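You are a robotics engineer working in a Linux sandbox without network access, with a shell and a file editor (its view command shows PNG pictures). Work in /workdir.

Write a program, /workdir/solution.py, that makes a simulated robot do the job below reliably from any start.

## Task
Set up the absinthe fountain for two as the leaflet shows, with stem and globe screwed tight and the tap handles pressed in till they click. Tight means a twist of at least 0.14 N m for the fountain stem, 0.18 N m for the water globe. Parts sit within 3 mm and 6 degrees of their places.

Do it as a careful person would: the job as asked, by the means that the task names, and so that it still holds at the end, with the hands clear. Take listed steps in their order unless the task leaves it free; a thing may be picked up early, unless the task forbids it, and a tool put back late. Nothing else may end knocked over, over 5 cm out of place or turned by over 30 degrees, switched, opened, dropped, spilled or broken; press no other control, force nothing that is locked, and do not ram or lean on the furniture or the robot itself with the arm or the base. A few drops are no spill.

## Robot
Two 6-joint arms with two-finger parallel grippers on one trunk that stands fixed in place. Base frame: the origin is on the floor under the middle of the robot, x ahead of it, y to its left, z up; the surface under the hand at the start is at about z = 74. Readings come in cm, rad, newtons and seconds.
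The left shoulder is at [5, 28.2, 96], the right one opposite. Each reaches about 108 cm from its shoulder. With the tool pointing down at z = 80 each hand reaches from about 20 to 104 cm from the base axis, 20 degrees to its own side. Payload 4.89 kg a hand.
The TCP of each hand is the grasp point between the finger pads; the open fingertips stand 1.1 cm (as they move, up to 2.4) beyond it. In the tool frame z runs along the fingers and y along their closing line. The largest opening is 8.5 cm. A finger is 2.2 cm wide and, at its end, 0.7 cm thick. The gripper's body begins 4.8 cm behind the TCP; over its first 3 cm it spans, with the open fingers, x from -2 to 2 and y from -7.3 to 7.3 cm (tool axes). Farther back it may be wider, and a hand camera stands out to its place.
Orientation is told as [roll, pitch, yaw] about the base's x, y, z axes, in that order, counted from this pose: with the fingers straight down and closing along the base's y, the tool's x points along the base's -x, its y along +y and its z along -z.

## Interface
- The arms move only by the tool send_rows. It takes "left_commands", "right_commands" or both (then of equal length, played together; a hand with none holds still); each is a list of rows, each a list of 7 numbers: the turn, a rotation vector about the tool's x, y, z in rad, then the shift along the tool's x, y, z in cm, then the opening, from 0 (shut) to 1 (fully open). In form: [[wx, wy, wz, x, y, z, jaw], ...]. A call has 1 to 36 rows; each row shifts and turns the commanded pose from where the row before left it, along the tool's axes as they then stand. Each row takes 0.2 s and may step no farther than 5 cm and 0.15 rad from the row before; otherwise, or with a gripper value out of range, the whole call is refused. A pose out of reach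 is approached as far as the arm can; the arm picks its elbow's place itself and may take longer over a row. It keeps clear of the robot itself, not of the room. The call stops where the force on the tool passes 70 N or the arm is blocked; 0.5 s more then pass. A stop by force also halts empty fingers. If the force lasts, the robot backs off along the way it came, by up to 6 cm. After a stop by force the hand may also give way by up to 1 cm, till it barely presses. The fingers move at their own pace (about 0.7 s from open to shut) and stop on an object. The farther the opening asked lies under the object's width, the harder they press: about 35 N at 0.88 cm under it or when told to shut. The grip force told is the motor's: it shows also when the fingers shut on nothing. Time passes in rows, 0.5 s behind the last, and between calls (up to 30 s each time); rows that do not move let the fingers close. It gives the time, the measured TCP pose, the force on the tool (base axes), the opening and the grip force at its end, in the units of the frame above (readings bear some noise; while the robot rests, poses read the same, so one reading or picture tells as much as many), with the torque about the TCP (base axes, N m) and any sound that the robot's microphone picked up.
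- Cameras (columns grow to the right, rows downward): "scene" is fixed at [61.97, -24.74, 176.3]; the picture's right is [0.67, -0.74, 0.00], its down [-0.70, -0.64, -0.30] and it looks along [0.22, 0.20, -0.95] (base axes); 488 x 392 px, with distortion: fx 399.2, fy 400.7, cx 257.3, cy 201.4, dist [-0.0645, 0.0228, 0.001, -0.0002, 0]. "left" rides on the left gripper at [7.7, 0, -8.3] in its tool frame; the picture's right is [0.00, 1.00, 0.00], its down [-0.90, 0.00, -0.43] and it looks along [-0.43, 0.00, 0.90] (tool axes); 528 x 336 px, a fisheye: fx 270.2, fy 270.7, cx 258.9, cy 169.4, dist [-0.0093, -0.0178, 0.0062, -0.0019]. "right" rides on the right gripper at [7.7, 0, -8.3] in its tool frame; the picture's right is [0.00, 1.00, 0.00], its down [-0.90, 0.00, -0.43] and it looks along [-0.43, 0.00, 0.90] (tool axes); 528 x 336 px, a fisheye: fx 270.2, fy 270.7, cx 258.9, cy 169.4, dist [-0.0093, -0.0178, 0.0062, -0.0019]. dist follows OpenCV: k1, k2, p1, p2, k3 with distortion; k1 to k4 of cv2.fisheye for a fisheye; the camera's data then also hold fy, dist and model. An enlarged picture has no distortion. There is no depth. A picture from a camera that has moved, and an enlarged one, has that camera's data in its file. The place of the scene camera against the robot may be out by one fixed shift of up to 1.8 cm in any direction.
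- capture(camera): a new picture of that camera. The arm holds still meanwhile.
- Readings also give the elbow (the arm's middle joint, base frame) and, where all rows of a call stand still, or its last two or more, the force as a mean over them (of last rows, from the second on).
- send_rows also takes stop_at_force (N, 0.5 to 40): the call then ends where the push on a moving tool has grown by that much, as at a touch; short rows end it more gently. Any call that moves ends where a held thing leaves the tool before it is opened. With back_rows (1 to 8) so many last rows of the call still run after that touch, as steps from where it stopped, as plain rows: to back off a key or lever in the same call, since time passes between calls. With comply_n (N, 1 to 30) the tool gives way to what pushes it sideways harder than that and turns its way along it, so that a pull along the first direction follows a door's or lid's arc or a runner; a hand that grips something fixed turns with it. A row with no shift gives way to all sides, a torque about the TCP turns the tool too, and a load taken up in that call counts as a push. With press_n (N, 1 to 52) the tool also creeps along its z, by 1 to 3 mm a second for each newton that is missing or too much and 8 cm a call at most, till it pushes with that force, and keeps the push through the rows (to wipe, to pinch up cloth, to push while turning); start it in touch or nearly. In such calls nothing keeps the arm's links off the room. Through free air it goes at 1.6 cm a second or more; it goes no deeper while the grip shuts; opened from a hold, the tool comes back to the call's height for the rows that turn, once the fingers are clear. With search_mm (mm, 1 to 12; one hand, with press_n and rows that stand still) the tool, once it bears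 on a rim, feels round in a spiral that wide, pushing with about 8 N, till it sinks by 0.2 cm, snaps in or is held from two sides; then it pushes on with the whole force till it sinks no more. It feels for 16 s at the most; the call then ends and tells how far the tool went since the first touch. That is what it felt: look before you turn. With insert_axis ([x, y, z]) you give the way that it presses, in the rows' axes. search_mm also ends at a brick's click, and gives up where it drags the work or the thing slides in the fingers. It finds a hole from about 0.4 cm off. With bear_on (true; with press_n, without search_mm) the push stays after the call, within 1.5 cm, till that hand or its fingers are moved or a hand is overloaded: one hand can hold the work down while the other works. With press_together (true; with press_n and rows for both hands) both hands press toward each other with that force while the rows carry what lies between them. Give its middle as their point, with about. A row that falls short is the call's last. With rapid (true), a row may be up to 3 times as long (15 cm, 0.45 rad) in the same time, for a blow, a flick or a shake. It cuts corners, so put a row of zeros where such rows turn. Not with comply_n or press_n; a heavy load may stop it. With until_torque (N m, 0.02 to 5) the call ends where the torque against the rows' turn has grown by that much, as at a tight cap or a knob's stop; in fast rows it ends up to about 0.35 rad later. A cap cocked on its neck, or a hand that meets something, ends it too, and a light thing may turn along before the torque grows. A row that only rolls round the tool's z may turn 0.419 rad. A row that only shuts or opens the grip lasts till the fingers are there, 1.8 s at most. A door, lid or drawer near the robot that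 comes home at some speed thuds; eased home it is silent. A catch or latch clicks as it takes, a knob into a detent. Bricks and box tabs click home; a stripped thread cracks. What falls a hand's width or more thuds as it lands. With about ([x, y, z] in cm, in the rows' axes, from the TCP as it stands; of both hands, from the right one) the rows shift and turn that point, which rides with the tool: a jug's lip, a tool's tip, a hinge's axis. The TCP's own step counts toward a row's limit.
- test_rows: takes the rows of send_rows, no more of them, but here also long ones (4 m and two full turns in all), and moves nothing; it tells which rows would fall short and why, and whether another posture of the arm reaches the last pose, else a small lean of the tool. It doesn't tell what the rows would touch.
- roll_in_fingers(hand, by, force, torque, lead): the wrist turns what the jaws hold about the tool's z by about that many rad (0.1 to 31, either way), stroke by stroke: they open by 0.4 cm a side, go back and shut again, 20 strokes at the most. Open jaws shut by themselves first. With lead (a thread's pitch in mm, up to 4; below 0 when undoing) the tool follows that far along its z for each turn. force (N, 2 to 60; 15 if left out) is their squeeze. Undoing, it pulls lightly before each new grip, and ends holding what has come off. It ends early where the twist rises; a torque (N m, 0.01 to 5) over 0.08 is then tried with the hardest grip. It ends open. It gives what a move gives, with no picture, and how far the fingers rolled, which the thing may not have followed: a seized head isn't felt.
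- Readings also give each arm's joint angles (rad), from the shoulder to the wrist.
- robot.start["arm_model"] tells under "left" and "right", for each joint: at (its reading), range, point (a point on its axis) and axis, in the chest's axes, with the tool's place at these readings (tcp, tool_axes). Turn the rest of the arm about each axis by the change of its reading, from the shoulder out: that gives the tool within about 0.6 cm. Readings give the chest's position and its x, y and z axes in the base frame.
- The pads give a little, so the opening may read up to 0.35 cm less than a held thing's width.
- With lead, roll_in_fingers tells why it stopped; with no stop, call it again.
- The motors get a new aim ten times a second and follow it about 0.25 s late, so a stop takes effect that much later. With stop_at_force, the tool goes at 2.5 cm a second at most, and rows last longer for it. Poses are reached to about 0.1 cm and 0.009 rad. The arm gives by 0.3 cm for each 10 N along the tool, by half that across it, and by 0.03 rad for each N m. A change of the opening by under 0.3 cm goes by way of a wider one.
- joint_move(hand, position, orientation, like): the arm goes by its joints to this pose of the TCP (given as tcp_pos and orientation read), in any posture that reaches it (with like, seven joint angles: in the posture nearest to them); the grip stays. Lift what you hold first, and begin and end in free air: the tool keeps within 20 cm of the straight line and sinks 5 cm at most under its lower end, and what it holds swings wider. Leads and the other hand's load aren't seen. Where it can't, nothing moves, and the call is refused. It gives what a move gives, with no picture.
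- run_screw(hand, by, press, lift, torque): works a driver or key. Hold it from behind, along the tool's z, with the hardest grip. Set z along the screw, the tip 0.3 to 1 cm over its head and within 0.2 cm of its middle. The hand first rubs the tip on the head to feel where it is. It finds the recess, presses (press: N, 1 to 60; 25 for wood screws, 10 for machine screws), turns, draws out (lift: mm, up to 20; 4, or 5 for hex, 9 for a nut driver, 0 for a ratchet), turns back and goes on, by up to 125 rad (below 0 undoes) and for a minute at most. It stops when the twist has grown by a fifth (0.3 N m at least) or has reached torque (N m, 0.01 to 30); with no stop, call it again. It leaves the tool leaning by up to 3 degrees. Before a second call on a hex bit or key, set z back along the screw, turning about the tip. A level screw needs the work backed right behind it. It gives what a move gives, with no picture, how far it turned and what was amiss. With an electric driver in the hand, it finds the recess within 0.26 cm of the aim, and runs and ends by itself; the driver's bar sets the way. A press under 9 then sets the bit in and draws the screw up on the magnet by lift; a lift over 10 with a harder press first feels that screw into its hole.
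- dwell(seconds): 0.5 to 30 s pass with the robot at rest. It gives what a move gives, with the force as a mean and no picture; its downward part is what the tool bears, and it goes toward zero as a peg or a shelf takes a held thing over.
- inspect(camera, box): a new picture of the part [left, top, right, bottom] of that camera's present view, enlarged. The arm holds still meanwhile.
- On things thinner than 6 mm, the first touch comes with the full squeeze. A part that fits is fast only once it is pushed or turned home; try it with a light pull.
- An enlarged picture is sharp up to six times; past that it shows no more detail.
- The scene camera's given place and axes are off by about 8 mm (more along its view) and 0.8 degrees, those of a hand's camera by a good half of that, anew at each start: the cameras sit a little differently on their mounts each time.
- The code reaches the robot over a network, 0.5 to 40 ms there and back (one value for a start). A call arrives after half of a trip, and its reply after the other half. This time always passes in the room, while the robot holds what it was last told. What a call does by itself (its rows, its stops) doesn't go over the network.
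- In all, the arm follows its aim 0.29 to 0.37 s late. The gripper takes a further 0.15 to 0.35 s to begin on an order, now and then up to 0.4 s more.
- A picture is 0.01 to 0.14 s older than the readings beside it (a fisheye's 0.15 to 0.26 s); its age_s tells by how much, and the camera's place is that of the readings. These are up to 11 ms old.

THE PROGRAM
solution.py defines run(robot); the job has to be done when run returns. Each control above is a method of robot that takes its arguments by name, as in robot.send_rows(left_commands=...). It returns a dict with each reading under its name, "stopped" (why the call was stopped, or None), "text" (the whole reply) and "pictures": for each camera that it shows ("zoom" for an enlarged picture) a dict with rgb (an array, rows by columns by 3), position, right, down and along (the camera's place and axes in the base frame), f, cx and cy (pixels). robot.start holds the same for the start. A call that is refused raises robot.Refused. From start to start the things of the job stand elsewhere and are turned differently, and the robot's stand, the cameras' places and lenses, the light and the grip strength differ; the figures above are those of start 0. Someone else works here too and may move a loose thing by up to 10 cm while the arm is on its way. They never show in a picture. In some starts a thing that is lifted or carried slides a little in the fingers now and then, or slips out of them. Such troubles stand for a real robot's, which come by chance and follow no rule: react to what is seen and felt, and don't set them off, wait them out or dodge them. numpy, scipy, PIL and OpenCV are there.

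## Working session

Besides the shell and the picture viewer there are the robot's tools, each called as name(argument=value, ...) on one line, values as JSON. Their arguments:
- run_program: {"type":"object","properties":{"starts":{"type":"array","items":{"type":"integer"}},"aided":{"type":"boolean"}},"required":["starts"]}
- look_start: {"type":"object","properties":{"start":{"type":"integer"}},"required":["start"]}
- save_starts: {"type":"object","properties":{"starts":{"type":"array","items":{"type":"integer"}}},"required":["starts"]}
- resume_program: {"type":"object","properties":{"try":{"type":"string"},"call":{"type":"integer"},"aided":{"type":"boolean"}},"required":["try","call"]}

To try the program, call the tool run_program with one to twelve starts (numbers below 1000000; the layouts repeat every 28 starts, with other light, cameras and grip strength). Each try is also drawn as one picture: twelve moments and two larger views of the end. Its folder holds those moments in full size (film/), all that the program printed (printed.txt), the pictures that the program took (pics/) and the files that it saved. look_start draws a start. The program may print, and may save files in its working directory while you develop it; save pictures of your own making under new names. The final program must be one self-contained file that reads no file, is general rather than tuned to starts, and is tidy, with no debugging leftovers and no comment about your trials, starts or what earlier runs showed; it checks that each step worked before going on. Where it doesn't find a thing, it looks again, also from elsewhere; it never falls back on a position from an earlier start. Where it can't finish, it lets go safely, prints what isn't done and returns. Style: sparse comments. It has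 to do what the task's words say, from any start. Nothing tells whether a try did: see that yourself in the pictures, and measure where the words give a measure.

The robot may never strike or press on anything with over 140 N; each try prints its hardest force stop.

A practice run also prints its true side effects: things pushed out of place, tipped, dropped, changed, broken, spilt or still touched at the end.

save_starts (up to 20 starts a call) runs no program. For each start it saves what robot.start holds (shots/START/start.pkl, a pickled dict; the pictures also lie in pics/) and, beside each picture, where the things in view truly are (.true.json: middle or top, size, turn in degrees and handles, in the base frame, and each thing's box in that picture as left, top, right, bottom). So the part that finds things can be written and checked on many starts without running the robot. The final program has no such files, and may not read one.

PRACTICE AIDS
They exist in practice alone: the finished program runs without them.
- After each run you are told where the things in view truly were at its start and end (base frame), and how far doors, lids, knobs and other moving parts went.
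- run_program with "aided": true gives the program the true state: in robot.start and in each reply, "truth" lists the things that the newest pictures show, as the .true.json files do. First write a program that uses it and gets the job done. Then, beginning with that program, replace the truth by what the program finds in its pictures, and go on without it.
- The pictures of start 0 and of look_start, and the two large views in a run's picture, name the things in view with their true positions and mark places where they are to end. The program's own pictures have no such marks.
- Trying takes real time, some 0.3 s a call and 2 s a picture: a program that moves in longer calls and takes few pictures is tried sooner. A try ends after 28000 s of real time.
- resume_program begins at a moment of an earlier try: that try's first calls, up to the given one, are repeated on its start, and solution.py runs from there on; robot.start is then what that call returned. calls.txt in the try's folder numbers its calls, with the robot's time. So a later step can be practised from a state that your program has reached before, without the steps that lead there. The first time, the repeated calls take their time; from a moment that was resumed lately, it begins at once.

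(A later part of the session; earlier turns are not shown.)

```bash
cd /workdir; cat src/i_plan.py
```

```text
# ---------------------------------------------------------------- choosing grips

class Hold:
    """Where the pads take a thing: the contact's place and width, and how far past it the pads end.
    down: the pitch along which that is measured; flush: the pads are first lowered onto what it lies on;
    rough: the width is only a bound; frame: the axes, within the thing's own, in which all this is given."""

    def __init__(self, z, width, reach, x=0.0, azimuths=(0,), pitches=(0, 12, *range(22, 87, 8)), squeeze=1.0,
                 play=1.0, liked=35, merit=0.0, down=0, flush=False, rough=False, frame=pose()):
        self.point, self.width, self.flush, self.rough = apply(frame, (x, 0, z)), width, flush, rough
        self.shut, self.open = 0 if rough else max(width - squeeze, 0), min(width + 2 * play, FULL_OPENING)
        self.least = 0.3 if rough else max(self.shut + 0.14, width - 0.45)
        tip = fingertip(width)
        pad = np.mgrid[-1.1:1.1:23j, 0:0:1j, tip - 3.75:tip:76j].reshape(3, -1).T
        self.grips = []
        for azimuth, pitch, roll in itertools.product(azimuths, pitches, (0, math.pi)):
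            R = tool_axes(rad(azimuth), rad(pitch), roll)
            depth = pad @ R.T @ tool_axes(rad(azimuth), rad(down))[:, 2]
            contact = pad[np.abs(depth.max() - depth - reach) < 0.05].mean(0)
            self.grips.append((self, frame @ pose((x, 0, z) - R @ contact, R), merit - 0.02 * abs(pitch - liked)))


HOLDS = {
    "stem": [Hold(13.2, 2.3, 1.6, play=1.3)],
    "bar": [Hold(1.25, 3.6, 1.0, azimuths=range(-36, 37, 18), play=0.8)],
    "handle": [Hold(3.1, 0.6, 0.85, play=0.9, liked=25, merit=0.5), Hold(3.1, 2.54, 0.85, azimuths=(90,), play=0.7)],
    "globe": [Hold(12.6, 5.8, 1.0, pitches=range(14, 105, 8), play=1.35)],
    "basket": [Hold(3.5, 5.8, 0.75, squeeze=0.6, liked=20)],
    "lid": [Hold(3.15, 1.8, 0.95, squeeze=0.7, play=0.8, liked=25)],
    "glass": [Hold(10.2, 5.7, 1.3, squeeze=0.6, play=1.4, liked=50)],
    "spoon": [Hold(0.1, 0.95, 0.8, x=2.4, azimuths=(0, 180), play=0.7, merit=0.3),
              Hold(0.1, 3.4, 0.8, x=-6.3, play=0.6),
              Hold(0.25, 0.95, 0.1, x=2.4, azimuths=(0, 180), play=0.7, merit=-3, flush=True),
              Hold(0.25, 3.4, 0.1, x=-5.6, play=0.6, merit=-3, flush=True)],
    "sugar": [Hold(0.95, 1.6, 0.7, squeeze=0.4, play=0.7)],
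}
# Further holds for a part that has toppled.
FALLEN_HOLDS = {
    "bar": [Hold(0, 1.0, 0.7, x=3.4, azimuths=(0, 180), pitches=(0, 12, 24), play=0.8, liked=0,
                 frame=pose((0, 0, 1.32), rot([a, 0, 0]))) for a in (math.pi / 2, -math.pi / 2)],
    "handle": [Hold(3.0, 2.54, 0.35, azimuths=(90,), pitches=range(60, 115, 9), down=106, play=0.7),
               Hold(3.1, 0.6, 0.85, pitches=range(32, 100, 9), down=68, play=0.9)],
    "globe": [Hold(0.85, 3.2, 0.9, pitches=range(94, 150, 9), down=180, liked=110, merit=-3)],
}
# Heights over a part's place: where it starts to enter, and where it is let go.
ENTRY = {"stem": HUB_STUD, "bar": STEM_STUD, "handle": PIN, "globe": STEM_STUD - BAR_Z, "basket": BASKET_DEPTH,
         "lid": LID_PLUG}
RELEASE = {"basket": 0.45, "spoon": 0.08, "sugar": 0.08}
LIFT, HOVER = 2.5, 1.5
# Tilts and heights at which a toppled part may be let go: it comes to stand from them, or at least onto its side.
RIGHTING = {"stem": [(0, 0), (0, 0.8)], "glass": [(0, 0), (0, 0.8)], "bar": [(35, 0), (45, 0), (55, 0)],
            "basket": [(0, 0), (20, 0), (82, 0)], "lid": [(0, 0), (25, 0), (40, 0)]}
# The twist that counts as tight, and that aimed at: more on the stem, or it would turn on with the globe.
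TWIST = {"stem": (0.14, 0.33), "globe": (0.18, 0.255)}
TURN = math.pi / 12


def grips_on(thing):
    holds = HOLDS[thing.kind] + (FALLEN_HOLDS.get(thing.kind, []) if thing.lies() else [])
    return [grip for hold in holds for grip in hold.grips]


def rough_holds(thing, whim):
    """Holds from above across a part, however it lies; the narrowest and most central ones first."""
    skin, azimuths = thing.skin(), np.radians(np.arange(0, 180, 1.5))
    centre, across = skin.mean(0), arm_plane(azimuths)[1]
    spans = across @ (skin - centre).T
    widths, rng = np.ptp(spans, axis=1), np.random.default_rng(round(100 * whim))
    ways = itertools.product(np.roll(range(len(widths)), -widths.argmin())[::10], (0, 0.27, -0.27))
    for k, aside in sorted(ways, key=lambda way: widths[way[0]] + 8 * abs(way[1]) + whim * rng.normal()):
        frame = inv(thing.T) @ pose(centre + across[k] * (spans[k].max() - widths[k] / 2), rot_z(azimuths[k]))
        reach = min(centre[2] - skin[:, 2].min() - 0.15, 1.3)
        if widths[k] < 6.5 and reach > 0.4:
            yield Hold(0, widths[k], reach + fingertip(widths[k]) - fingertip(0.7 * widths[k]),
                       aside * thing.shape.radius, (0, 180), range(5, 76, 10), play=0.5, rough=True, frame=frame)


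def lift_of(thing):
    """A long thing that lies sags between the pads, and is lifted higher."""
    return 7.0 if thing.lies() and thing.kind in TWIST else LIFT


def alike(T, shape):
    """The poses in which the shape looks as it does at T."""
    count = shape.turns or 24
    return np.array([T @ pose(R=rot_z(2 * math.pi * k / count)) for k in range(count)])


def aligned(T, reference, shape):
    """Of the poses that look like T, the one nearest the reference."""
    a = yaw_of(inv(T) @ reference)
    return T @ pose(R=rot_z(a - wrap(a, 2 * math.pi / shape.turns) if shape.turns else a))


def room_along(world, hand, poses, ways, opening, near, skip=()):
    """The slack at five points of straight ways that start at the poses; negative where the arm cannot follow."""
    T = np.repeat(poses[:, None], 5, 1)
    T[..., :3, 3] += np.reshape(ways, (-1, 1, 3)) * vec(0, 0.15, 0.35, 0.6, 1)[:, None]
    q = joints_for(hand, T).reshape(len(poses), 5, 6)
    free = (joint_room(q).min(1) > 0.02 + 0.15 * world.margin) & (np.abs(np.diff(q, axis=1)).max((1, 2)) < 0.5)
    room = np.full((len(poses), 5), -99.0)
    for k in np.array_split(np.flatnonzero(free), 1 + free.sum() // 60) if free.any() else ():
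        room[k] = world.slack(hand, q[k].reshape(-1, 6), opening, skip, near=near).reshape(-1, 5)
    return room


def ways_out(world, hand, tools, opening, near):
    """For tool poses at a thing: the best way to draw the open fingers off it, and the slack on that way."""
    back, each = -tools[:, :3, 2], np.arange(len(tools))
    ways = 7 * unit([back, back + UP, back * [1, 1, 0] + 0.25 * UP])
    rooms = np.array([room_along(world, hand, tools, way, opening, near) for way in ways])
    best = (rooms[..., 1:].min(-1) + vec(0.1, 0, 0)[:, None]).argmax(0)
    return ways[best, each], rooms[best, each].min(-1)


class Stances:
    """For each hand, grip and like pose of a thing: how good the arm's stance is, and its way out.
    start: where given, only the hands and grips count that can take the thing from those stances."""

    def __init__(self, world, thing, T, rise, grips=None, start=None):
        self.grips = start.grips if start else grips or grips_on(thing)
        self.merits = np.array([[merit] for _, _, merit in self.grips])
        self.poses, self.rise = alike(T, thing.shape), rise
        self.tools = np.array([self.poses @ G for _, G, _ in self.grips])
        self.score = np.full((2, *self.tools.shape[:2]), -np.inf)
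        self.way_out = np.zeros((*self.score.shape, 3))
        actual, thing.T = thing.T, T
        near, holds = world.touching(thing), dict.fromkeys(hold for hold, _, _ in self.grips)
        for (h, hand), hold in itertools.product(enumerate(HANDS), holds):
            q = joints_for(hand, self.tools).reshape(*self.tools.shape[:2], 6)
            usable = joint_room(q) > 0.04 + 0.2 * world.margin
            if start:
                usable &= np.isfinite(start.score[h]).any(-1, keepdims=True)
            g, k = np.nonzero(usable & np.array([[grip[0] is hold] for grip in self.grips]))
            held = room_along(world, hand, self.tools[g, k], rise * UP, hold.width, near, [thing]).min(1)
            g, k, held = (a[held > world.margin] for a in (g, k, held))
            self.way_out[h, g, k], room = ways_out(world, hand, self.tools[g, k], hold.open, near)
            room = np.minimum(held, room)
            ease = np.minimum(room, 2) + 2 * np.minimum(joint_room(q[g, k]), 0.55)
            self.score[h, g, k] = np.where(room > world.margin, ease, -np.inf)
        thing.T = actual

    def any(self):
        return np.isfinite(self.score).any()

    def arcs(self):
        """For a round thing: over how many turns, clockwise from each, the grip stays good."""
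        good = np.isfinite(self.score)
        return np.cumprod([np.roll(good, n, -1) for n in range(1, 10)], 0).sum(0) * good

    def worth(self, twisting):
        worth, arcs = self.score + self.merits, self.arcs()
        return np.where((arcs >= 3) & (self.merits > -2), worth + 0.45 * arcs, -np.inf) if twisting else worth

    def rule_out(self, h, g, k):
        """Drops a stance and those close to it."""
        self.score[h, np.einsum("gkij,ij->gk", self.tools[..., :3, :3], self.tools[g, k, :3, :3]) > 2.8] = -np.inf


class Plan:
    """One grip (the thing's pose in the tool frame) from the thing's pose at the start to a goal."""

    def __init__(self, thing, start, end, h, g, j, k):
        self.thing, self.hand, self.hold, self.grip = thing, HANDS[h], start.grips[g][0], inv(start.grips[g][1])
        self.start, self.goal, self.way_in, self.final = start.poses[j], end.poses[k], start.way_out[h, g, j], False


def any_of(plans):
    return next(filter(None, plans), None)


def best_plan(world, thing, start, end, whim, twisting=False):
    """The best grip that suits both ends and has free ways. whim: how much chance may add to a grip's worth."""
    luck = whim * np.random.default_rng(round(100 * whim)).normal(size=(*start.score.shape[:2], 1))
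    for _ in range(8):
        total = end.worth(twisting) + luck + (0 if end is start else start.score.max(-1, keepdims=True))
        if not np.isfinite(total.max()):
            break
        h, g, k = np.unravel_index(total.argmax(), total.shape)
        j = k if end is start else start.score[h, g].argmax()
        plan = Plan(thing, start, end, h, g, j, k)
        hand, grasp, load = plan.hand, start.tools[g, j], apply(plan.grip, thing.shape.skin)
        lifted, arrival = shifted(grasp, start.rise * UP), shifted(end.tools[g, k], end.rise * UP)
        if world.route(hand, world.arms[hand].T, shifted(grasp, plan.way_in), plan.hold.open) is None:
            start.rule_out(h, g, j)
        elif end is not start and world.route(hand, lifted, arrival, plan.hold.width, load, [thing]) is None:
            end.rule_out(h, g, k)
        else:
            return plan
    return None


def free_spots(world, thing, count):
    """Places on the table with room round them, between the arms and near the thing."""
    cells = table_cells(world, 3) + TABLE_Z * UP
    others = [t for t in world.standing() if t is not thing]
    gap = world.distance(cells + UP, np.full(len(cells), 15.0), others, floor=False)
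    gap = np.minimum(gap, world.from_rim(cells)) - np.ptp(thing.shape.box[:, 0]) / 2
    merit = np.minimum(gap, 6) - 0.08 * np.linalg.norm(cells[:, :2] - (62, 0), axis=1)
    merit = np.where(gap > 1.5, merit - 0.03 * np.linalg.norm(cells - thing.middle(), axis=1), -np.inf)
    for _ in range(count):
        if np.isfinite(merit.max()):
            spot = cells[merit.argmax()]
            merit[np.linalg.norm(cells - spot, axis=1) < 13] = -np.inf
            yield spot


def plan_aside(world, thing, start, onward, whim, later):
    """A grip that stands the thing on a free spot, from which one of the onward grips can take it later."""
    for spot in free_spots(world, thing, 4) if start.any() else ():
        for first in range(0, 24 // len(start.poses), 2):
            T = pose(spot, rot_z(first * TURN))
            if np.isfinite(Stances(later, thing, T, LIFT).score + onward).any():
                plan = best_plan(world, thing, start, Stances(world, thing, T, LIFT, start=start), whim)
                if plan is not None:
                    return plan
    return None


def plan_laid(world, thing, start, R, height, whim):
    """A grip that sets the thing on a free spot, tilted as R is and, if it can, with its top toward a hand."""
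    hands = [hand for hand, score in zip(HANDS, start.score) if np.isfinite(score).any()]
    top = R[:, 2] if abs(R[2, 2]) < 0.97 else R[:, 0]
    for spot, lean, hand in itertools.product(free_spots(world, thing, 3), (math.pi, 2.2, -2.2, 1.4, -1.4, 0), hands):
        way = spot - arm_foot(hand)
        turn = rot_z(math.atan2(way[1], way[0]) + lean - math.atan2(top[1], top[0]))
        T = shifted(resting(thing.shape, rotvec(turn @ R), height), spot)
        plan = best_plan(world, thing, start, Stances(world, thing, T, LIFT, start=start), whim)
        if plan is not None:
            return plan
    return None


def righted(thing, hold):
    """Attitudes and heights to which a turn about the hold's closing line brings a thing nearer to standing."""
    R, tilt, across = thing.T[:3, :3], tilt_of(thing.T), (thing.T @ hold.grips[0][1])[:3, 1]
    if not thing.lies():
        return [(R, 0.0), (R, 0.8)]
    axes = [axis for axis in (across, -across) if np.cross(R[:, 2], UP) @ axis > -0.1 and abs(axis @ R[:, 2]) < 0.15]
    return [(rot((tilt - rad(left)) * axis) @ R, height) for left, height in RIGHTING.get(thing.kind, [])
            for axis in axes if rad(left) < tilt - 0.7]


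def plan_rough(world, thing, whim):
    """A rough grip that takes a fallen part to a free spot: nearer to standing or, failing that, as it lies."""
    turned_only = None
    for hold in rough_holds(thing, whim):
        start = Stances(world, thing, thing.T, lift_of(thing), hold.grips)
        plan = any_of(plan_laid(world, thing, start, R, height, whim) for R, height in righted(thing, hold))
        if plan is not None:
            return plan
        if thing.lies():
            turned_only = turned_only or plan_laid(world, thing, start, thing.T[:3, :3], 0.0, whim)
    return turned_only


def plan_move(world, thing, goal, whim=0.0):
    """A grip that takes the thing to its goal, or else to a spot from which another grip does."""
    twisting = thing.kind in TWIST
    start = Stances(world, thing, thing.T, lift_of(thing))
    end = Stances(world, thing, shifted(goal, RELEASE.get(thing.kind, 0) * UP), ENTRY.get(thing.kind, 0) + HOVER)
    plan = best_plan(world, thing, start, end, whim, twisting)
    if plan is not None:
        plan.final = True
    elif start.any() and np.isfinite(end.worth(twisting)).any():
        plan = plan_aside(world, thing, start, end.worth(twisting).max(-1, keepdims=True), whim, world)
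        if plan is None and thing.lies():
            plan = plan_laid(world, thing, start, thing.T[:3, :3], 0.0, whim)
    return plan


def plan_again(world, thing, whim):
    """A grip on a part that sits on its place."""
    stances = Stances(world, thing, thing.T, 0.0)
    return best_plan(world, thing, stances, stances, whim, thing.kind in TWIST)


def best_turn(world, arm, goal, rise):
    """Of the poses that look like the goal, the one to which the hand best brings its load as it sits."""
    stances = Stances(world, arm.load, goal, rise, [(arm.plan.hold, inv(arm.grip), 0.0)])
    worth = (stances.score + 0.2 * stances.arcs())[HANDS.index(arm.hand), 0]
    if not np.isfinite(worth).any():
        raise Trouble(f"the {arm.load.kind} cannot be put down as it sits in the fingers")
    return stances.poses[np.argmax(worth - [0.5 * angle_between(T, arm.T) for T in stances.tools[0]])]


def free_arc(world, arm, axis):
    """How far the hand can turn its load clockwise about an upright axis, with the fingers shut or open."""
    poses = np.array([turned(arm.T, -k * TURN * UP, axis) for k in range(10)])
    near, hold = world.touching(arm.load), arm.plan.hold
    free = np.r_[True, np.abs(np.diff(joints_for(arm.hand, poses), axis=0)).max(1) < 0.7]
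    for opening in (hold.width, hold.open):
        free &= room_along(world, arm.hand, poses, -0.6 * UP, opening, near, [arm.load]).min(1) > world.margin / 2
    return TURN * np.cumprod(free[1:]).sum()
```

```bash
cd /workdir; cat src/j_hands.py
```

```text
# ---------------------------------------------------------------- taking, placing and fastening

IN_FINGERS = vec(0.4, 0.06, 0.4, 0.025, 0.12, 0.025)
IN_PLACE = vec(0.3, 0.3, 0.06, 0.004, 0.004, 0.02)
GIVE = 0.02
# How steeply the free hand's camera is to look down at a part, where a low view won't do.
DIPS = {"spoon": 0.8}
LEAD = 0.125 / (2 * math.pi)
# How far over its place a part may stop and yet have entered.
ENTERED = {"stem": 0.88, "bar": 0.35, "handle": 1.1, "globe": 0.8, "basket": 1.2, "lid": 0.3}
PECKS = [0 * UP] + [r * heading(a + 2 * r) for r in (0.1, 0.2, 0.3) for a in np.arange(5) * 0.8 * math.pi]


def take(rig, plan):
    world, hand, thing = rig.world, plan.hand, plan.thing
    arm = rig.arms[hand]
    arm.opening, arm.plan = plan.hold.open, plan
    planned = plan.start @ inv(plan.grip)
    rig.travel(hand, shifted(planned, plan.way_in))
    if measure(world, [rig.zoom(hand, thing.skin())], thing, freedom_of(thing)) < FAINT:
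        raise Lost(thing, "is no longer where it was seen")
    plan.start = aligned(thing.T, plan.start, thing.shape)
    grasp = plan.start @ inv(plan.grip)
    if norm(grasp[:3, 3] - planned[:3, 3]) > 1:
        raise Trouble(f"the {thing.kind} has been shifted")
    if rig.line(hand, shifted(grasp, 0.05 * plan.way_in), 0.5, stop_at_force=4):
        rig.line(hand, shifted(grasp, plan.way_in))
        raise Trouble(f"the fingers met something on their way to the {thing.kind}")
    rig.settle(hand, apply(plan.grip, plan.hold.point), apply(plan.start, plan.hold.point), 0.09)
    if plan.hold.flush:
        lower(rig, hand, 0.6, 1.5)
    close_on(rig, plan)


def close_on(rig, plan):
    arm, thing, hold = rig.arms[plan.hand], plan.thing, plan.hold
    rig.jaws(plan.hand, hold.shut)
    if not hold.least < arm.width < hold.width + 0.35:
        let_go(rig, plan)
        raise Lost(thing, "was not between the fingers as planned")
    grip = inv(arm.T) @ aligned(thing.T, arm.T @ plan.grip, thing.shape)
    arm.load, arm.grip = thing, shifted(grip, vec(0, -apply(grip, hold.point)[1], 0))
    arm.swing = 0.4 if lift_of(thing) > LIFT else 0.0


def release(rig, plan):
    arm = rig.arms[plan.hand]
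    arm.load = None
    if arm.opening != plan.hold.open:
        rig.jaws(plan.hand, plan.hold.open)
        arm.aim = arm.T


def let_go(rig, plan):
    world, hand = rig.world, plan.hand
    arm = rig.arms[hand]
    release(rig, plan)
    way = ways_out(world, hand, arm.T[None], arm.opening, world.touching(plan.thing))[0][0]
    if rig.shift(hand, way, 0.5, stop_at_force=2.5):
        rig.jaws(hand, min(arm.opening + 1, FULL_OPENING))
        rig.shift(hand, way + 2 * UP, 0.5, stop_at_force=5)


def lift(rig, plan):
    if rig.shift(plan.hand, lift_of(plan.thing) * UP, 0.4, stop_at_force=12):
        raise Trouble(f"the {plan.thing.kind} does not come away")


def watch(rig, hand, target, skip, dip=0.35, again=False):
    """Takes a hand to where its camera sees a point from the side of the other camera, or of its own last view."""
    eye = (rig.arms[hand if again else other(hand)].T @ MOUNT)[None, :3, 3]
    return any(vantage(rig, rig.world.but(arms_apart=apart), hand, target, (24, 32, 42, 54, 68), dip, eye, skip)
               for apart in (7, 3))


def close_ups(rig, thing, support):
    near = [] if support is None else support.skin()
    near = [p for p in near if norm(p - thing.middle()) < thing.shape.radius + 7]
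    return [rig.zoom(hand, np.vstack([thing.skin(), *near])) for hand in HANDS]


def measure_support(world, views, support):
    """Measures what a part goes on, and makes the pictures agree on it. One picture alone tells no depth."""
    before, shown = support.T, np.array([len(outline(world, view, support)[0]) for view in views])
    x, y, _ = support.middle() - views[shown.argmax()].T[:3, 3]
    freedom = IN_PLACE * vec(1 if shown.min() > 0.2 * shown.max() else 0.03, 1, 1, 1, 1, 1)
    share = measure(world, views, support, freedom, pose(support.middle(), rot_z(math.atan2(y, x))), 0.2)
    if support.kind == "base":
        carry_along(world, before)
    if share < FAINT:
        raise Lost(support, "is no longer at its place")
    for view in views:
        register(world, view, support)


def measure_load(rig, hand, support):
    """Finds how the held thing sits in the fingers, and where the thing under it stands."""
    arm = rig.arms[hand]
    thing, views = arm.load, close_ups(rig, arm.load, support)
    if support is not None:
        measure_support(rig.world, views, support)
    frame = arm.T @ pose(arm.pinch())
    step = 0.4 / max(norm(thing.middle() - frame[:3, 3]), 1)
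    share = measure(rig.world, views, thing, IN_FINGERS, frame, swings=np.arange(step, 0.25 + arm.swing, step))
    if share > FAINT:
        arm.grip, arm.swing = inv(arm.T) @ thing.T, 0.0
    elif support is not None:
        raise Trouble(f"the {thing.kind} does not show as it should in the fingers")


def carry(rig, hand, goal, height, support=None):
    """Takes the load to a height over a goal and looks at it there; again, if it has pivoted on the way."""
    arm = rig.arms[hand]
    for _ in range(3):
        grip = arm.grip
        rig.travel(hand, shifted(goal @ inv(grip), height * UP))
        watch(rig, other(hand), goal[:3, 3] + height * UP, [support], DIPS.get(arm.load.kind, 0.35))
        measure_load(rig, hand, support)
        if angle_between(grip, arm.grip) < 0.14:
            break
        go_home(rig, [other(hand)])
        goal = best_turn(rig.world.but(margin=0.15), arm, goal, height)


def hold_over(rig, hand, goal, height):
    arm = rig.arms[hand]
    thing = arm.load
    T = shifted(aligned(goal, thing.T, thing.shape), height * UP)
    if rig.line(hand, shifted(T @ inv(arm.grip), arm.aim[:3, 3] - arm.T[:3, 3]), 0.5, stop_at_force=5):
        raise Trouble(f"the {thing.kind} met something over its place")
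    rig.settle(hand, arm.grip[:3, 3], T[:3, 3], 0.05)


def offset(thing, goal):
    return thing.middle() - apply(goal, thing.shape.middle)


def lower(rig, hand, depth, force):
    count, aim = max(1, math.ceil(depth / 0.09)), rig.arms[hand].aim
    way = [shifted(aim, -UP * depth * k / count) for k in range(1, count + 1)]
    return rig.follow({hand: way}, stop_at_force=force)


def give(arm, push=None):
    """The shift that relieves the hand of sideways force and, if asked, leaves it pushing down with that force."""
    excess, z = arm.force * [1, 1, 0] if push is None else arm.force - push * UP, arm.T[:3, 2]
    return GIVE * (0.6 * excess + (excess @ z) * z)


def bed(rig, hand, goal):
    """Lowers the held part till it bears on something or hangs where it is let go; returns its height over goal."""
    arm = rig.arms[hand]
    thing, left = arm.load, np.inf
    floor = RELEASE.get(thing.kind, -0.3)
    for _ in range(6):
        stopped = lower(rig, hand, offset(thing, goal)[2] - floor, 3)
        before, left = left, offset(thing, goal)[2]
        if not stopped or before - left < 0.08 or left < max(floor, 0) + 0.12:
            break
        rig.follow({hand: [shifted(arm.aim, give(arm) + 0.05 * UP)]})
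    return left


def insert(rig, hand, place):
    """Feels round for the stud or the hole."""
    kind, entry = place.kind, ENTRY[place.kind]
    for n, peck in enumerate(PECKS):
        if n % 5 == 1:
            watch(rig, other(hand), place.goal()[:3, 3] + entry * UP, [place.on.thing], again=True)
            measure_load(rig, hand, place.on.thing)
        hold_over(rig, hand, shifted(place.goal(), peck), entry + 0.35)
        left = bed(rig, hand, place.goal())
        if left < ENTERED[kind]:
            return
        rig.shift(hand, (entry + 0.45 - min(left, entry + 0.2)) * UP, 0.3)
    raise Trouble(f"the {kind} does not go down onto its place")


def lay(rig, hand, place):
    """Lowers the part, and does so again with an allowance where the hand strays on its way down."""
    thing, allowance = rig.arms[hand].load, place.allowance
    for n in range(4):
        hold_over(rig, hand, shifted(place.goal(), allowance), 0.35)
        if bed(rig, hand, place.goal()) > 0.35:
            raise Trouble(f"the {thing.kind} does not go down onto its place")
        stray = (thing.T - place.goal())[:3, 3] * [1, 1, 0] - place.allowance
        if norm(stray) < 0.08 + 0.03 * n:
            break
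        allowance = allowance - 0.6 * stray


def put(rig, plan, place):
    hand, thing, entry = plan.hand, plan.thing, ENTRY.get(place.kind, 0)
    goal = aligned(place.goal(), plan.goal, thing.shape)
    carry(rig, hand, goal, entry + HOVER + RELEASE.get(thing.kind, 0), place.on.thing)
    hold_over(rig, hand, place.goal(), entry + 0.6)
    measure_load(rig, hand, place.on.thing)
    (insert if entry else lay)(rig, hand, place)


def set_down(rig, plan, goal):
    hand, thing = plan.hand, plan.thing
    if norm(offset(thing, goal)[:2]) > 0.5 or angle_between(aligned(goal, thing.T, thing.shape), thing.T) > 0.1:
        go_home(rig, [other(hand)])
        carry(rig, hand, goal, LIFT)
        hold_over(rig, hand, goal, 1.4)
    lower(rig, hand, offset(thing, goal)[2] + 0.4, 2.5)
    let_go(rig, plan)


def put_aside(rig, plan):
    """Stands the held thing on a free spot or puts it back; failing both, lowers it where it is."""
    arm, thing = rig.arms[plan.hand], plan.thing
    goals = [pose(spot, rot_z(yaw_of(plan.start))) for spot in free_spots(rig.world, thing, 3)]
    goals.insert(len(goals) if thing.kind in TWIST or tilt_of(plan.start) > 0.3 else 0, plan.start)
    go_home(rig, [other(plan.hand)])
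    for goal in goals:
        try:
            return set_down(rig, plan, goal if goal is plan.start else best_turn(rig.world, arm, goal, LIFT))
        except Trouble:
            if arm.load is None:
                raise
    lower(rig, plan.hand, thing.skin()[:, 2].min() - TABLE_Z + 0.5, 2.5)
    let_go(rig, plan)


def tighten(rig, plan, axis, arc, twists):
    """Turns on by small steps, bearing down so that the base stays, and notes the twists that it meets."""
    arm, first = rig.arms[plan.hand], len(twists)
    for _ in range(round(arc / 0.035)):
        rig.follow({plan.hand: [turned(shifted(arm.aim, give(arm, 9)), -0.035 * UP, axis)]}, still=0)
        twists.append(arm.torque[2] + np.cross(arm.T[:3, 3] - axis, arm.force)[2] / 100)
        if is_tight(plan.thing, twists) or (len(twists) > first + 3 and max(twists[-4:]) < 0.07):
            break


def is_tight(thing, twists):
    least, wanted = TWIST[thing.kind]
    return max(twists) > wanted or sum(twist > 1.25 * least for twist in twists) > 12


def screw(rig, plan, goal, least_arc):
    """Turns the part clockwise, stroke by stroke, following its thread down. Returns whether it got tight:
    with less room than least_arc it is only started on its thread."""
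    hand, thing = plan.hand, plan.thing
    arm = rig.arms[hand]
    first, pinch, sink = arm.T, arm.pinch(), max(offset(thing, goal)[2], 0)
    arc, skew, twists = free_arc(rig.world, arm, apply(first, pinch)), 0 * UP, [0.0]
    for _ in range(math.ceil(50 / arc) if arc else 0):
        start, seated = shifted(arm.aim, give(arm)), twists[-1] > 0.12
        axis, drop = apply(start, pinch), min(LEAD * arc, sink) * UP
        if not seated:
            way = [shifted(turned(start, -s * arc * UP, axis), s * (skew - drop)) for s in eased(arc, 0.085, 0.02)]
            seated = rig.follow({hand: way}, until_torque=0.11)
        if seated:
            tighten(rig, plan, apply(arm.T, pinch), arc - yaw_of(first @ inv(arm.T)), twists)
        else:
            skew = skew + give(arm)
        if is_tight(thing, twists) or arc < least_arc:
            return is_tight(thing, twists)
        release(rig, plan)
        turn = yaw_of(first @ inv(arm.T))
        first, sink = shifted(first, -min(LEAD * turn, sink) * UP), max(sink - LEAD * turn, 0)
        axis = apply(first, pinch)
        rig.follow({hand: [turned(first, (s - 1) * turn * UP, axis) for s in eased(turn, 0.14, 0.05)]})
        rig.settle(hand, pinch, axis, 0.12, 2)
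        close_on(rig, plan)
    return False


def press(rig, plan):
    """Pushes the handle down till it clicks; a fresh grip frees one that is held askew."""
    arm = rig.arms[plan.hand]
    for n in range(3):
        if n and not rig.latched:
            close_on(rig, plan)
        for push in (6, 8, 10, 10 + 6 * n, 10 + 6 * n):
            if not rig.latched:
                rig.follow({plan.hand: [shifted(arm.aim, give(arm, push))]}, still=3)
        release(rig, plan)
```

```bash
cd /workdir; cat src/k_job.py
```

```text
# ---------------------------------------------------------------- the job

FASTENED = ("stem", "handle", "globe")
LAID_ON = ("basket", "lid", "spoon", "sugar")
# The globe drags the bar clockwise as it gets tight, so the bar is set ahead by this much.
BAR_LEAD = rad(0.3)


class Place:
    """Where the leaflet puts a part: the place that it rests on, and its pose on that.
    leniency: from 0 to 3, how much of the tolerance may be used up; error: how far a loose part was seen from the
    drawn place; allowance: how far off it is aimed, after misses."""

    def __init__(self, kind, on, x, y, z, yaw=0.0):
        self.kind, self.on, self.local = kind, on, pose((x, y, z), rot_z(yaw))
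        self.thing, self.fast, self.done, self.leniency = None, False, False, 0
        self.error, self.allowance = 0 * UP, 0 * UP

    def empty(self):
        if self.thing is not None:
            self.thing.placed = False
        self.thing, self.fast, self.done = None, False, False

    def drawn(self):
        return self.thing.T if self.on is None else self.on.drawn() @ self.local

    def goal(self):
        """Where a support is off, the part goes halfway between its place on that and the drawn one."""
        support = self.on.thing
        carried = aligned(support.T, self.on.drawn(), support.shape) @ self.local
        return carried if self.kind == "handle" else pose(carried[:3, 3] - self.on.error / 2, self.drawn()[:3, :3])

    def miss(self):
        """How far the part is from its place: the shift of its middle, and the turn."""
        shape, goal = self.thing.shape, self.goal()
        T = aligned(self.thing.T, goal, shape)
        return apply(T, shape.middle) - apply(goal, shape.middle), rotvec(T[:3, :3] @ goal[:3, :3].T)

    def entered(self):
        shift = self.miss()[0]
        return self.kind in (*FASTENED, "bar") and norm(shift[:2]) < 0.6 and shift[2] < ENTERED[self.kind]

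    def met(self):
        shift, turn = self.miss()
        if self.kind in ENTRY:
            near = norm(shift * vec(0.4, 0.4, 0.8)) < 0.2 + 0.03 * self.leniency
        else:
            near = norm(shift * vec(1, 1, 0.6)) < 0.13 + 0.05 * self.leniency
        tilt = 4 + 0.5 * self.leniency
        yaw = {"bar": (1.2, 1.7, 2.3, 5.2)[self.leniency], "handle": 5.5}.get(self.kind, tilt)
        return near and abs(turn[2]) < rad(yaw) and norm(turn[:2]) < rad(tilt)


def leaflet_places(base):
    root = Place("base", None, 0, 0, 0)
    root.thing = base
    ends = sorted((1, -1), key=lambda end: -apply(base.T, (end, 0, 0))[0])
    stem = Place("stem", root, 0, 0, HUB_Z)
    bar = Place("bar", stem, 0, 0, STEM_Z, BAR_LEAD)
    handles = [Place("handle", bar, end * SOCKET_X, 0, BAR_Z - PIN) for end in ends]
    globe = Place("globe", bar, 0, 0, BAR_Z)
    basket = Place("basket", globe, 0, 0, GLOBE_Z - BASKET_DEPTH)
    lid = Place("lid", basket, 0, 0, BASKET_Z - LID_PLUG)
    glasses = [Place("glass", root, end * COASTER_X, 0, COASTER_Z) for end in ends]
    spoons = [Place("spoon", glass, 0, -SPOON_OFFSET, GLASS_Z, -math.pi / 2) for glass in glasses]
    sugars = [Place("sugar", spoon, -SPOON_OFFSET, 0, SPOON_Z) for spoon in spoons]
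    return [stem, bar, *handles, globe, basket, lid, *glasses, *spoons, *sugars]


def loose_parts(world, place):
    parts = [t for t in world.all(place.kind) if not t.placed]
    return sorted(parts, key=lambda t: norm(t.middle() - place.drawn()[:3, 3]))


def first_plan(world, things, goal, whim=0.0, margins=MARGINS):
    """A plan for one of the things; with less room to spare where there is no other."""
    return any_of(plan_move(world.but(margin=margin), thing, goal, whim) for margin in margins for thing in things)


def trapped_parts(world, places):
    """The loose parts that the growing fountain will shut in, each with the world as it will then be."""
    ahead, trapped = world.copy(), {}
    for n, place in enumerate(p for p in places if p.thing is None):
        plan = first_plan(ahead, loose_parts(ahead, place), place.drawn(), margins=MARGINS[:1]) if n else None
        thing = loose_parts(ahead, place)[0] if plan is None else plan.thing
        if n and plan is None:
            trapped[world.things[ahead.things.index(thing)]] = ahead.copy()
        thing.T, thing.placed = place.drawn(), True
    return trapped


class Job:
    def __init__(self, robot):
        self.world = World()
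        self.rig = Rig(robot, self.world)
        self.places, self.trapped, self.reviews = [], None, 0

    def undone(self):
        return [place for place in self.places if not place.done]

    def loose(self):
        return [t for t in self.world.things if t.kind in RESTS and t.kind not in FURNITURE and not t.placed]

    def stack_on(self, place):
        """The places whose parts lie loose on this one, from the bottom up."""
        above = [p for p in self.places if p.on is place and p.thing is not None and p.kind in LAID_ON]
        return above and above + self.stack_on(above[0])

    def free_hands(self):
        """A part that is on its place stays there; any other is put aside."""
        for arm in self.world.arms.values():
            if arm.load is not None:
                (let_go if arm.load.placed else put_aside)(self.rig, arm.plan)
        go_home(self.rig)

    def doubt(self, thing):
        """A part on the fountain is to be looked at again; a loose one is searched for, as is what lay on it."""
        places = [place for place in self.places if place.thing is thing]
        for place in places:
            place.done = False
        if not thing.placed and thing.kind != "base":
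            stack = [above for place in places for above in self.stack_on(place)]
            for gone in [thing] + [above.thing for above in stack]:
                self.world.things.remove(gone)
                self.world.missing.append((gone.kind, gone.middle()))
            for place in places + stack:
                place.empty()

    def check(self, place):
        """Measures a part on its place against what it rests on; returns whether it shows there."""
        world, thing, support = self.world, place.thing, place.on.thing
        views = close_ups(self.rig, thing, support)
        measure_support(world, views, support)
        if thing.kind in TWIST:
            thing.T = shifted(place.goal(), np.clip(offset(thing, place.goal())[2], 0, 0.6) * UP)
        freedom = vec(0.3, 0.3, 0.3, 0.03, 0.03, 0.15) if thing.kind in ENTRY else vec(0.3, 0.3, 0.05, 0.01, 0.01, 0.15)
        share = measure(world, views, thing, freedom, widest=0.25)
        place.done = share > FAINT and place.met() and (place.fast or thing.kind not in FASTENED)
        if share > FAINT and thing.kind not in ENTRY:
            place.error = place.miss()[0] * [1, 1, 0] + place.on.error / 2
        if place.done and thing.kind in ENTRY:
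            thing.T = turned(place.goal(), place.miss()[1] * UP * (thing.shape.turns > 0), place.goal()[:3, 3])
            for above in self.places:
                if above.on is place and above.done:
                    above.thing.T = above.goal()
        return share > FAINT

    def look_again(self, place):
        rig, thing, skip = self.rig, place.thing, [place.thing, place.on.thing]
        hands = sorted(HANDS, key=lambda hand: norm(arm_foot(hand) - thing.middle()))
        for (first, second), dip in ((hands, 0.6), (hands[::-1], 0.3)):
            vantage(rig, self.world, first, thing.middle(), (26, 34, 44), dip, skip=skip)
            watch(rig, second, thing.middle(), skip, DIPS.get(thing.kind, 0.35))
            shows = self.check(place)
            go_home(rig)
            if shows:
                return
        place.done = thing.placed = place.fast
        if not place.fast:
            raise Lost(thing, "is no longer at its place")

    def review(self):
        """With the hands clear, sees from afar whether the parts are still right; if not, they get a closer look."""
        self.free_hands()
        self.reviews += 1
        for place in self.places:
            poses, error = [thing.T for thing in self.world.things], place.error
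            with contextlib.suppress(Lost):
                place.done, place.leniency = False, 3
                self.check(place)
            place.error = error
            for thing, T in zip(self.world.things, poses):
                thing.T = T

    def fasten(self, plan, place, least_arc):
        rig, thing = self.rig, plan.thing
        place.thing, thing.placed = thing, True
        if thing.kind in TWIST:
            rig.reach(other(plan.hand), home(other(plan.hand)), self.world)
            place.fast = screw(rig, plan, place.goal(), least_arc)
        elif thing.kind == "handle":
            press(rig, plan)
            place.fast = rig.latched
        let_go(rig, plan)
        if thing.kind not in TWIST:
            thing.T = aligned(place.goal(), thing.T, thing.shape)
            self.check(place)
        if thing.kind in (*LAID_ON, "globe"):
            place.on.leniency = 3
        if thing.kind == "globe" or (thing.kind in ("handle", "spoon", "sugar") and not place.on.met()):
            place.on.done = False

    def mend(self, place, whim):
        """Grips a part that sits on its place once more, turns it right and fastens it."""
        rig, thing = self.rig, place.thing
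        plan = any_of(plan_again(self.world.but(margin=margin), thing, whim) for margin in MARGINS)
        if plan is None:
            raise Trouble(f"no hand can get at the {thing.kind}")
        rig.latched, place.fast = place.fast, False
        take(rig, plan)
        if thing.shape.turns:
            turn = -place.miss()[1] * UP
            rig.line(plan.hand, turned(rig.arms[plan.hand].aim, turn, thing.middle()), 0.3, until_torque=0.12)
            watch(rig, other(plan.hand), thing.middle(), [place.on.thing])
        self.fasten(plan, place, 0.0)

    def install(self, place, whim):
        rig, things = self.rig, [place.thing] if place.thing else loose_parts(self.world, place)
        rough = (plan_rough(self.world.but(margin=margin), thing, whim) for margin in MARGINS for thing in things)
        plan = first_plan(self.world, things, place.goal(), whim) or any_of(rough)
        if plan is None:
            raise Lost(things[0], "cannot be taken to its place as it was seen")
        take(rig, plan)
        thing = plan.thing
        place.empty()
        rig.latched = False
        lift(rig, plan)
        if not plan.final:
            set_down(rig, plan, plan.goal)
            go_home(rig)
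            if plan.hold.rough:
                self.doubt(thing)
            return
        try:
            put(rig, plan, place)
        except Lost as lost:
            if lost.thing is thing and norm(offset(thing, place.goal())[:2]) < 1:
                place.thing, thing.placed, thing.T = thing, True, aligned(place.goal(), thing.T, thing.shape)
                place.fast = rig.latched
            raise
        self.fasten(plan, place, rad(80))

    def move_aside(self, thing, later, whim):
        """Stands a part on a spot where a hand will get at it in the later world; returns whether it could."""
        for margin in MARGINS:
            world = self.world.but(margin=margin)
            plan = plan_aside(world, thing, Stances(world, thing, thing.T, lift_of(thing)), 0, whim, later)
            if plan is not None:
                take(self.rig, plan)
                for place in self.places:
                    if place.thing is thing:
                        place.empty()
                lift(self.rig, plan)
                set_down(self.rig, plan, plan.goal)
                return True
        return False

    def rescue(self, whim):
        """Moves a part out from behind the fountain while a hand still gets there; returns whether it did."""
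        if self.trapped is None:
            self.trapped = trapped_parts(self.world, self.places)
        for thing, later in list(self.trapped.items()):
            if not thing.placed and self.move_aside(thing, later, whim):
                del self.trapped[thing]
                return True
        return False

    def correct(self, place, whim):
        """Puts right a part that is on its place, but not as it should be."""
        stack = self.stack_on(place)
        if place.entered():
            self.mend(place, whim)
        elif not stack:
            if norm(place.miss()[0]) < 0.4:
                place.allowance = place.allowance - 0.4 * place.miss()[0] * [1, 1, 0]
            self.install(place, whim)
        elif not self.move_aside(stack[-1].thing, self.world, whim):
            raise Trouble(f"the {stack[-1].kind} cannot be taken off")

    def take_stock(self):
        rig, world = self.rig, self.world
        wide = [rig.capture(hand) for hand in HANDS]
        check_base(rig, wide)
        for thing in self.loose():
            if is_gone(thing, wide):
                self.doubt(thing)
        while world.missing:
            found = search(rig, *world.missing[-1])
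            world.missing.pop()
            for thing in self.loose():
                if overlap(found, [thing]) > 0.4:
                    self.doubt(thing)
            world.things.append(found)
            self.trapped = None

    def advance(self, whim):
        """Does what comes next, going by the state that things are in."""
        self.free_hands()
        self.take_stock()
        place = self.undone()[0]
        if place.thing is not None:
            self.look_again(place)
            if not place.done:
                place.leniency = min(place.leniency + 1, 3)
                self.correct(place, whim)
        elif not self.rescue(whim):
            self.install(place, whim)
        if not self.undone() and not self.reviews:
            self.review()


def run(robot):
    job, goes, troubles = Job(robot), collections.Counter(), collections.Counter()
    faults = Trouble, robot.Refused, ValueError, IndexError, cv2.error
    try:
        survey(job.rig)
    except faults as fault:
        print(f"Nothing is done: {fault}")
        return
    job.places = leaflet_places(job.world.one("base"))
    while job.undone() and goes[job.undone()[0]] < 14:
        place = job.undone()[0]
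        goes[place] += 1
        try:
            job.advance(0.4 * troubles[place])
        except faults as fault:
            print(f"At the {place.kind}: {fault}")
            troubles[place] += 1
            if isinstance(fault, Missing):
                break
            if isinstance(fault, Lost):
                job.doubt(fault.thing)
    try:
        job.free_hands()
    except faults as fault:
        print(f"The hands are not clear: {fault}")
    left = ", ".join(place.kind for place in job.undone())
    print(f"Not done: {left}" if left else "The fountain is set up.")
```

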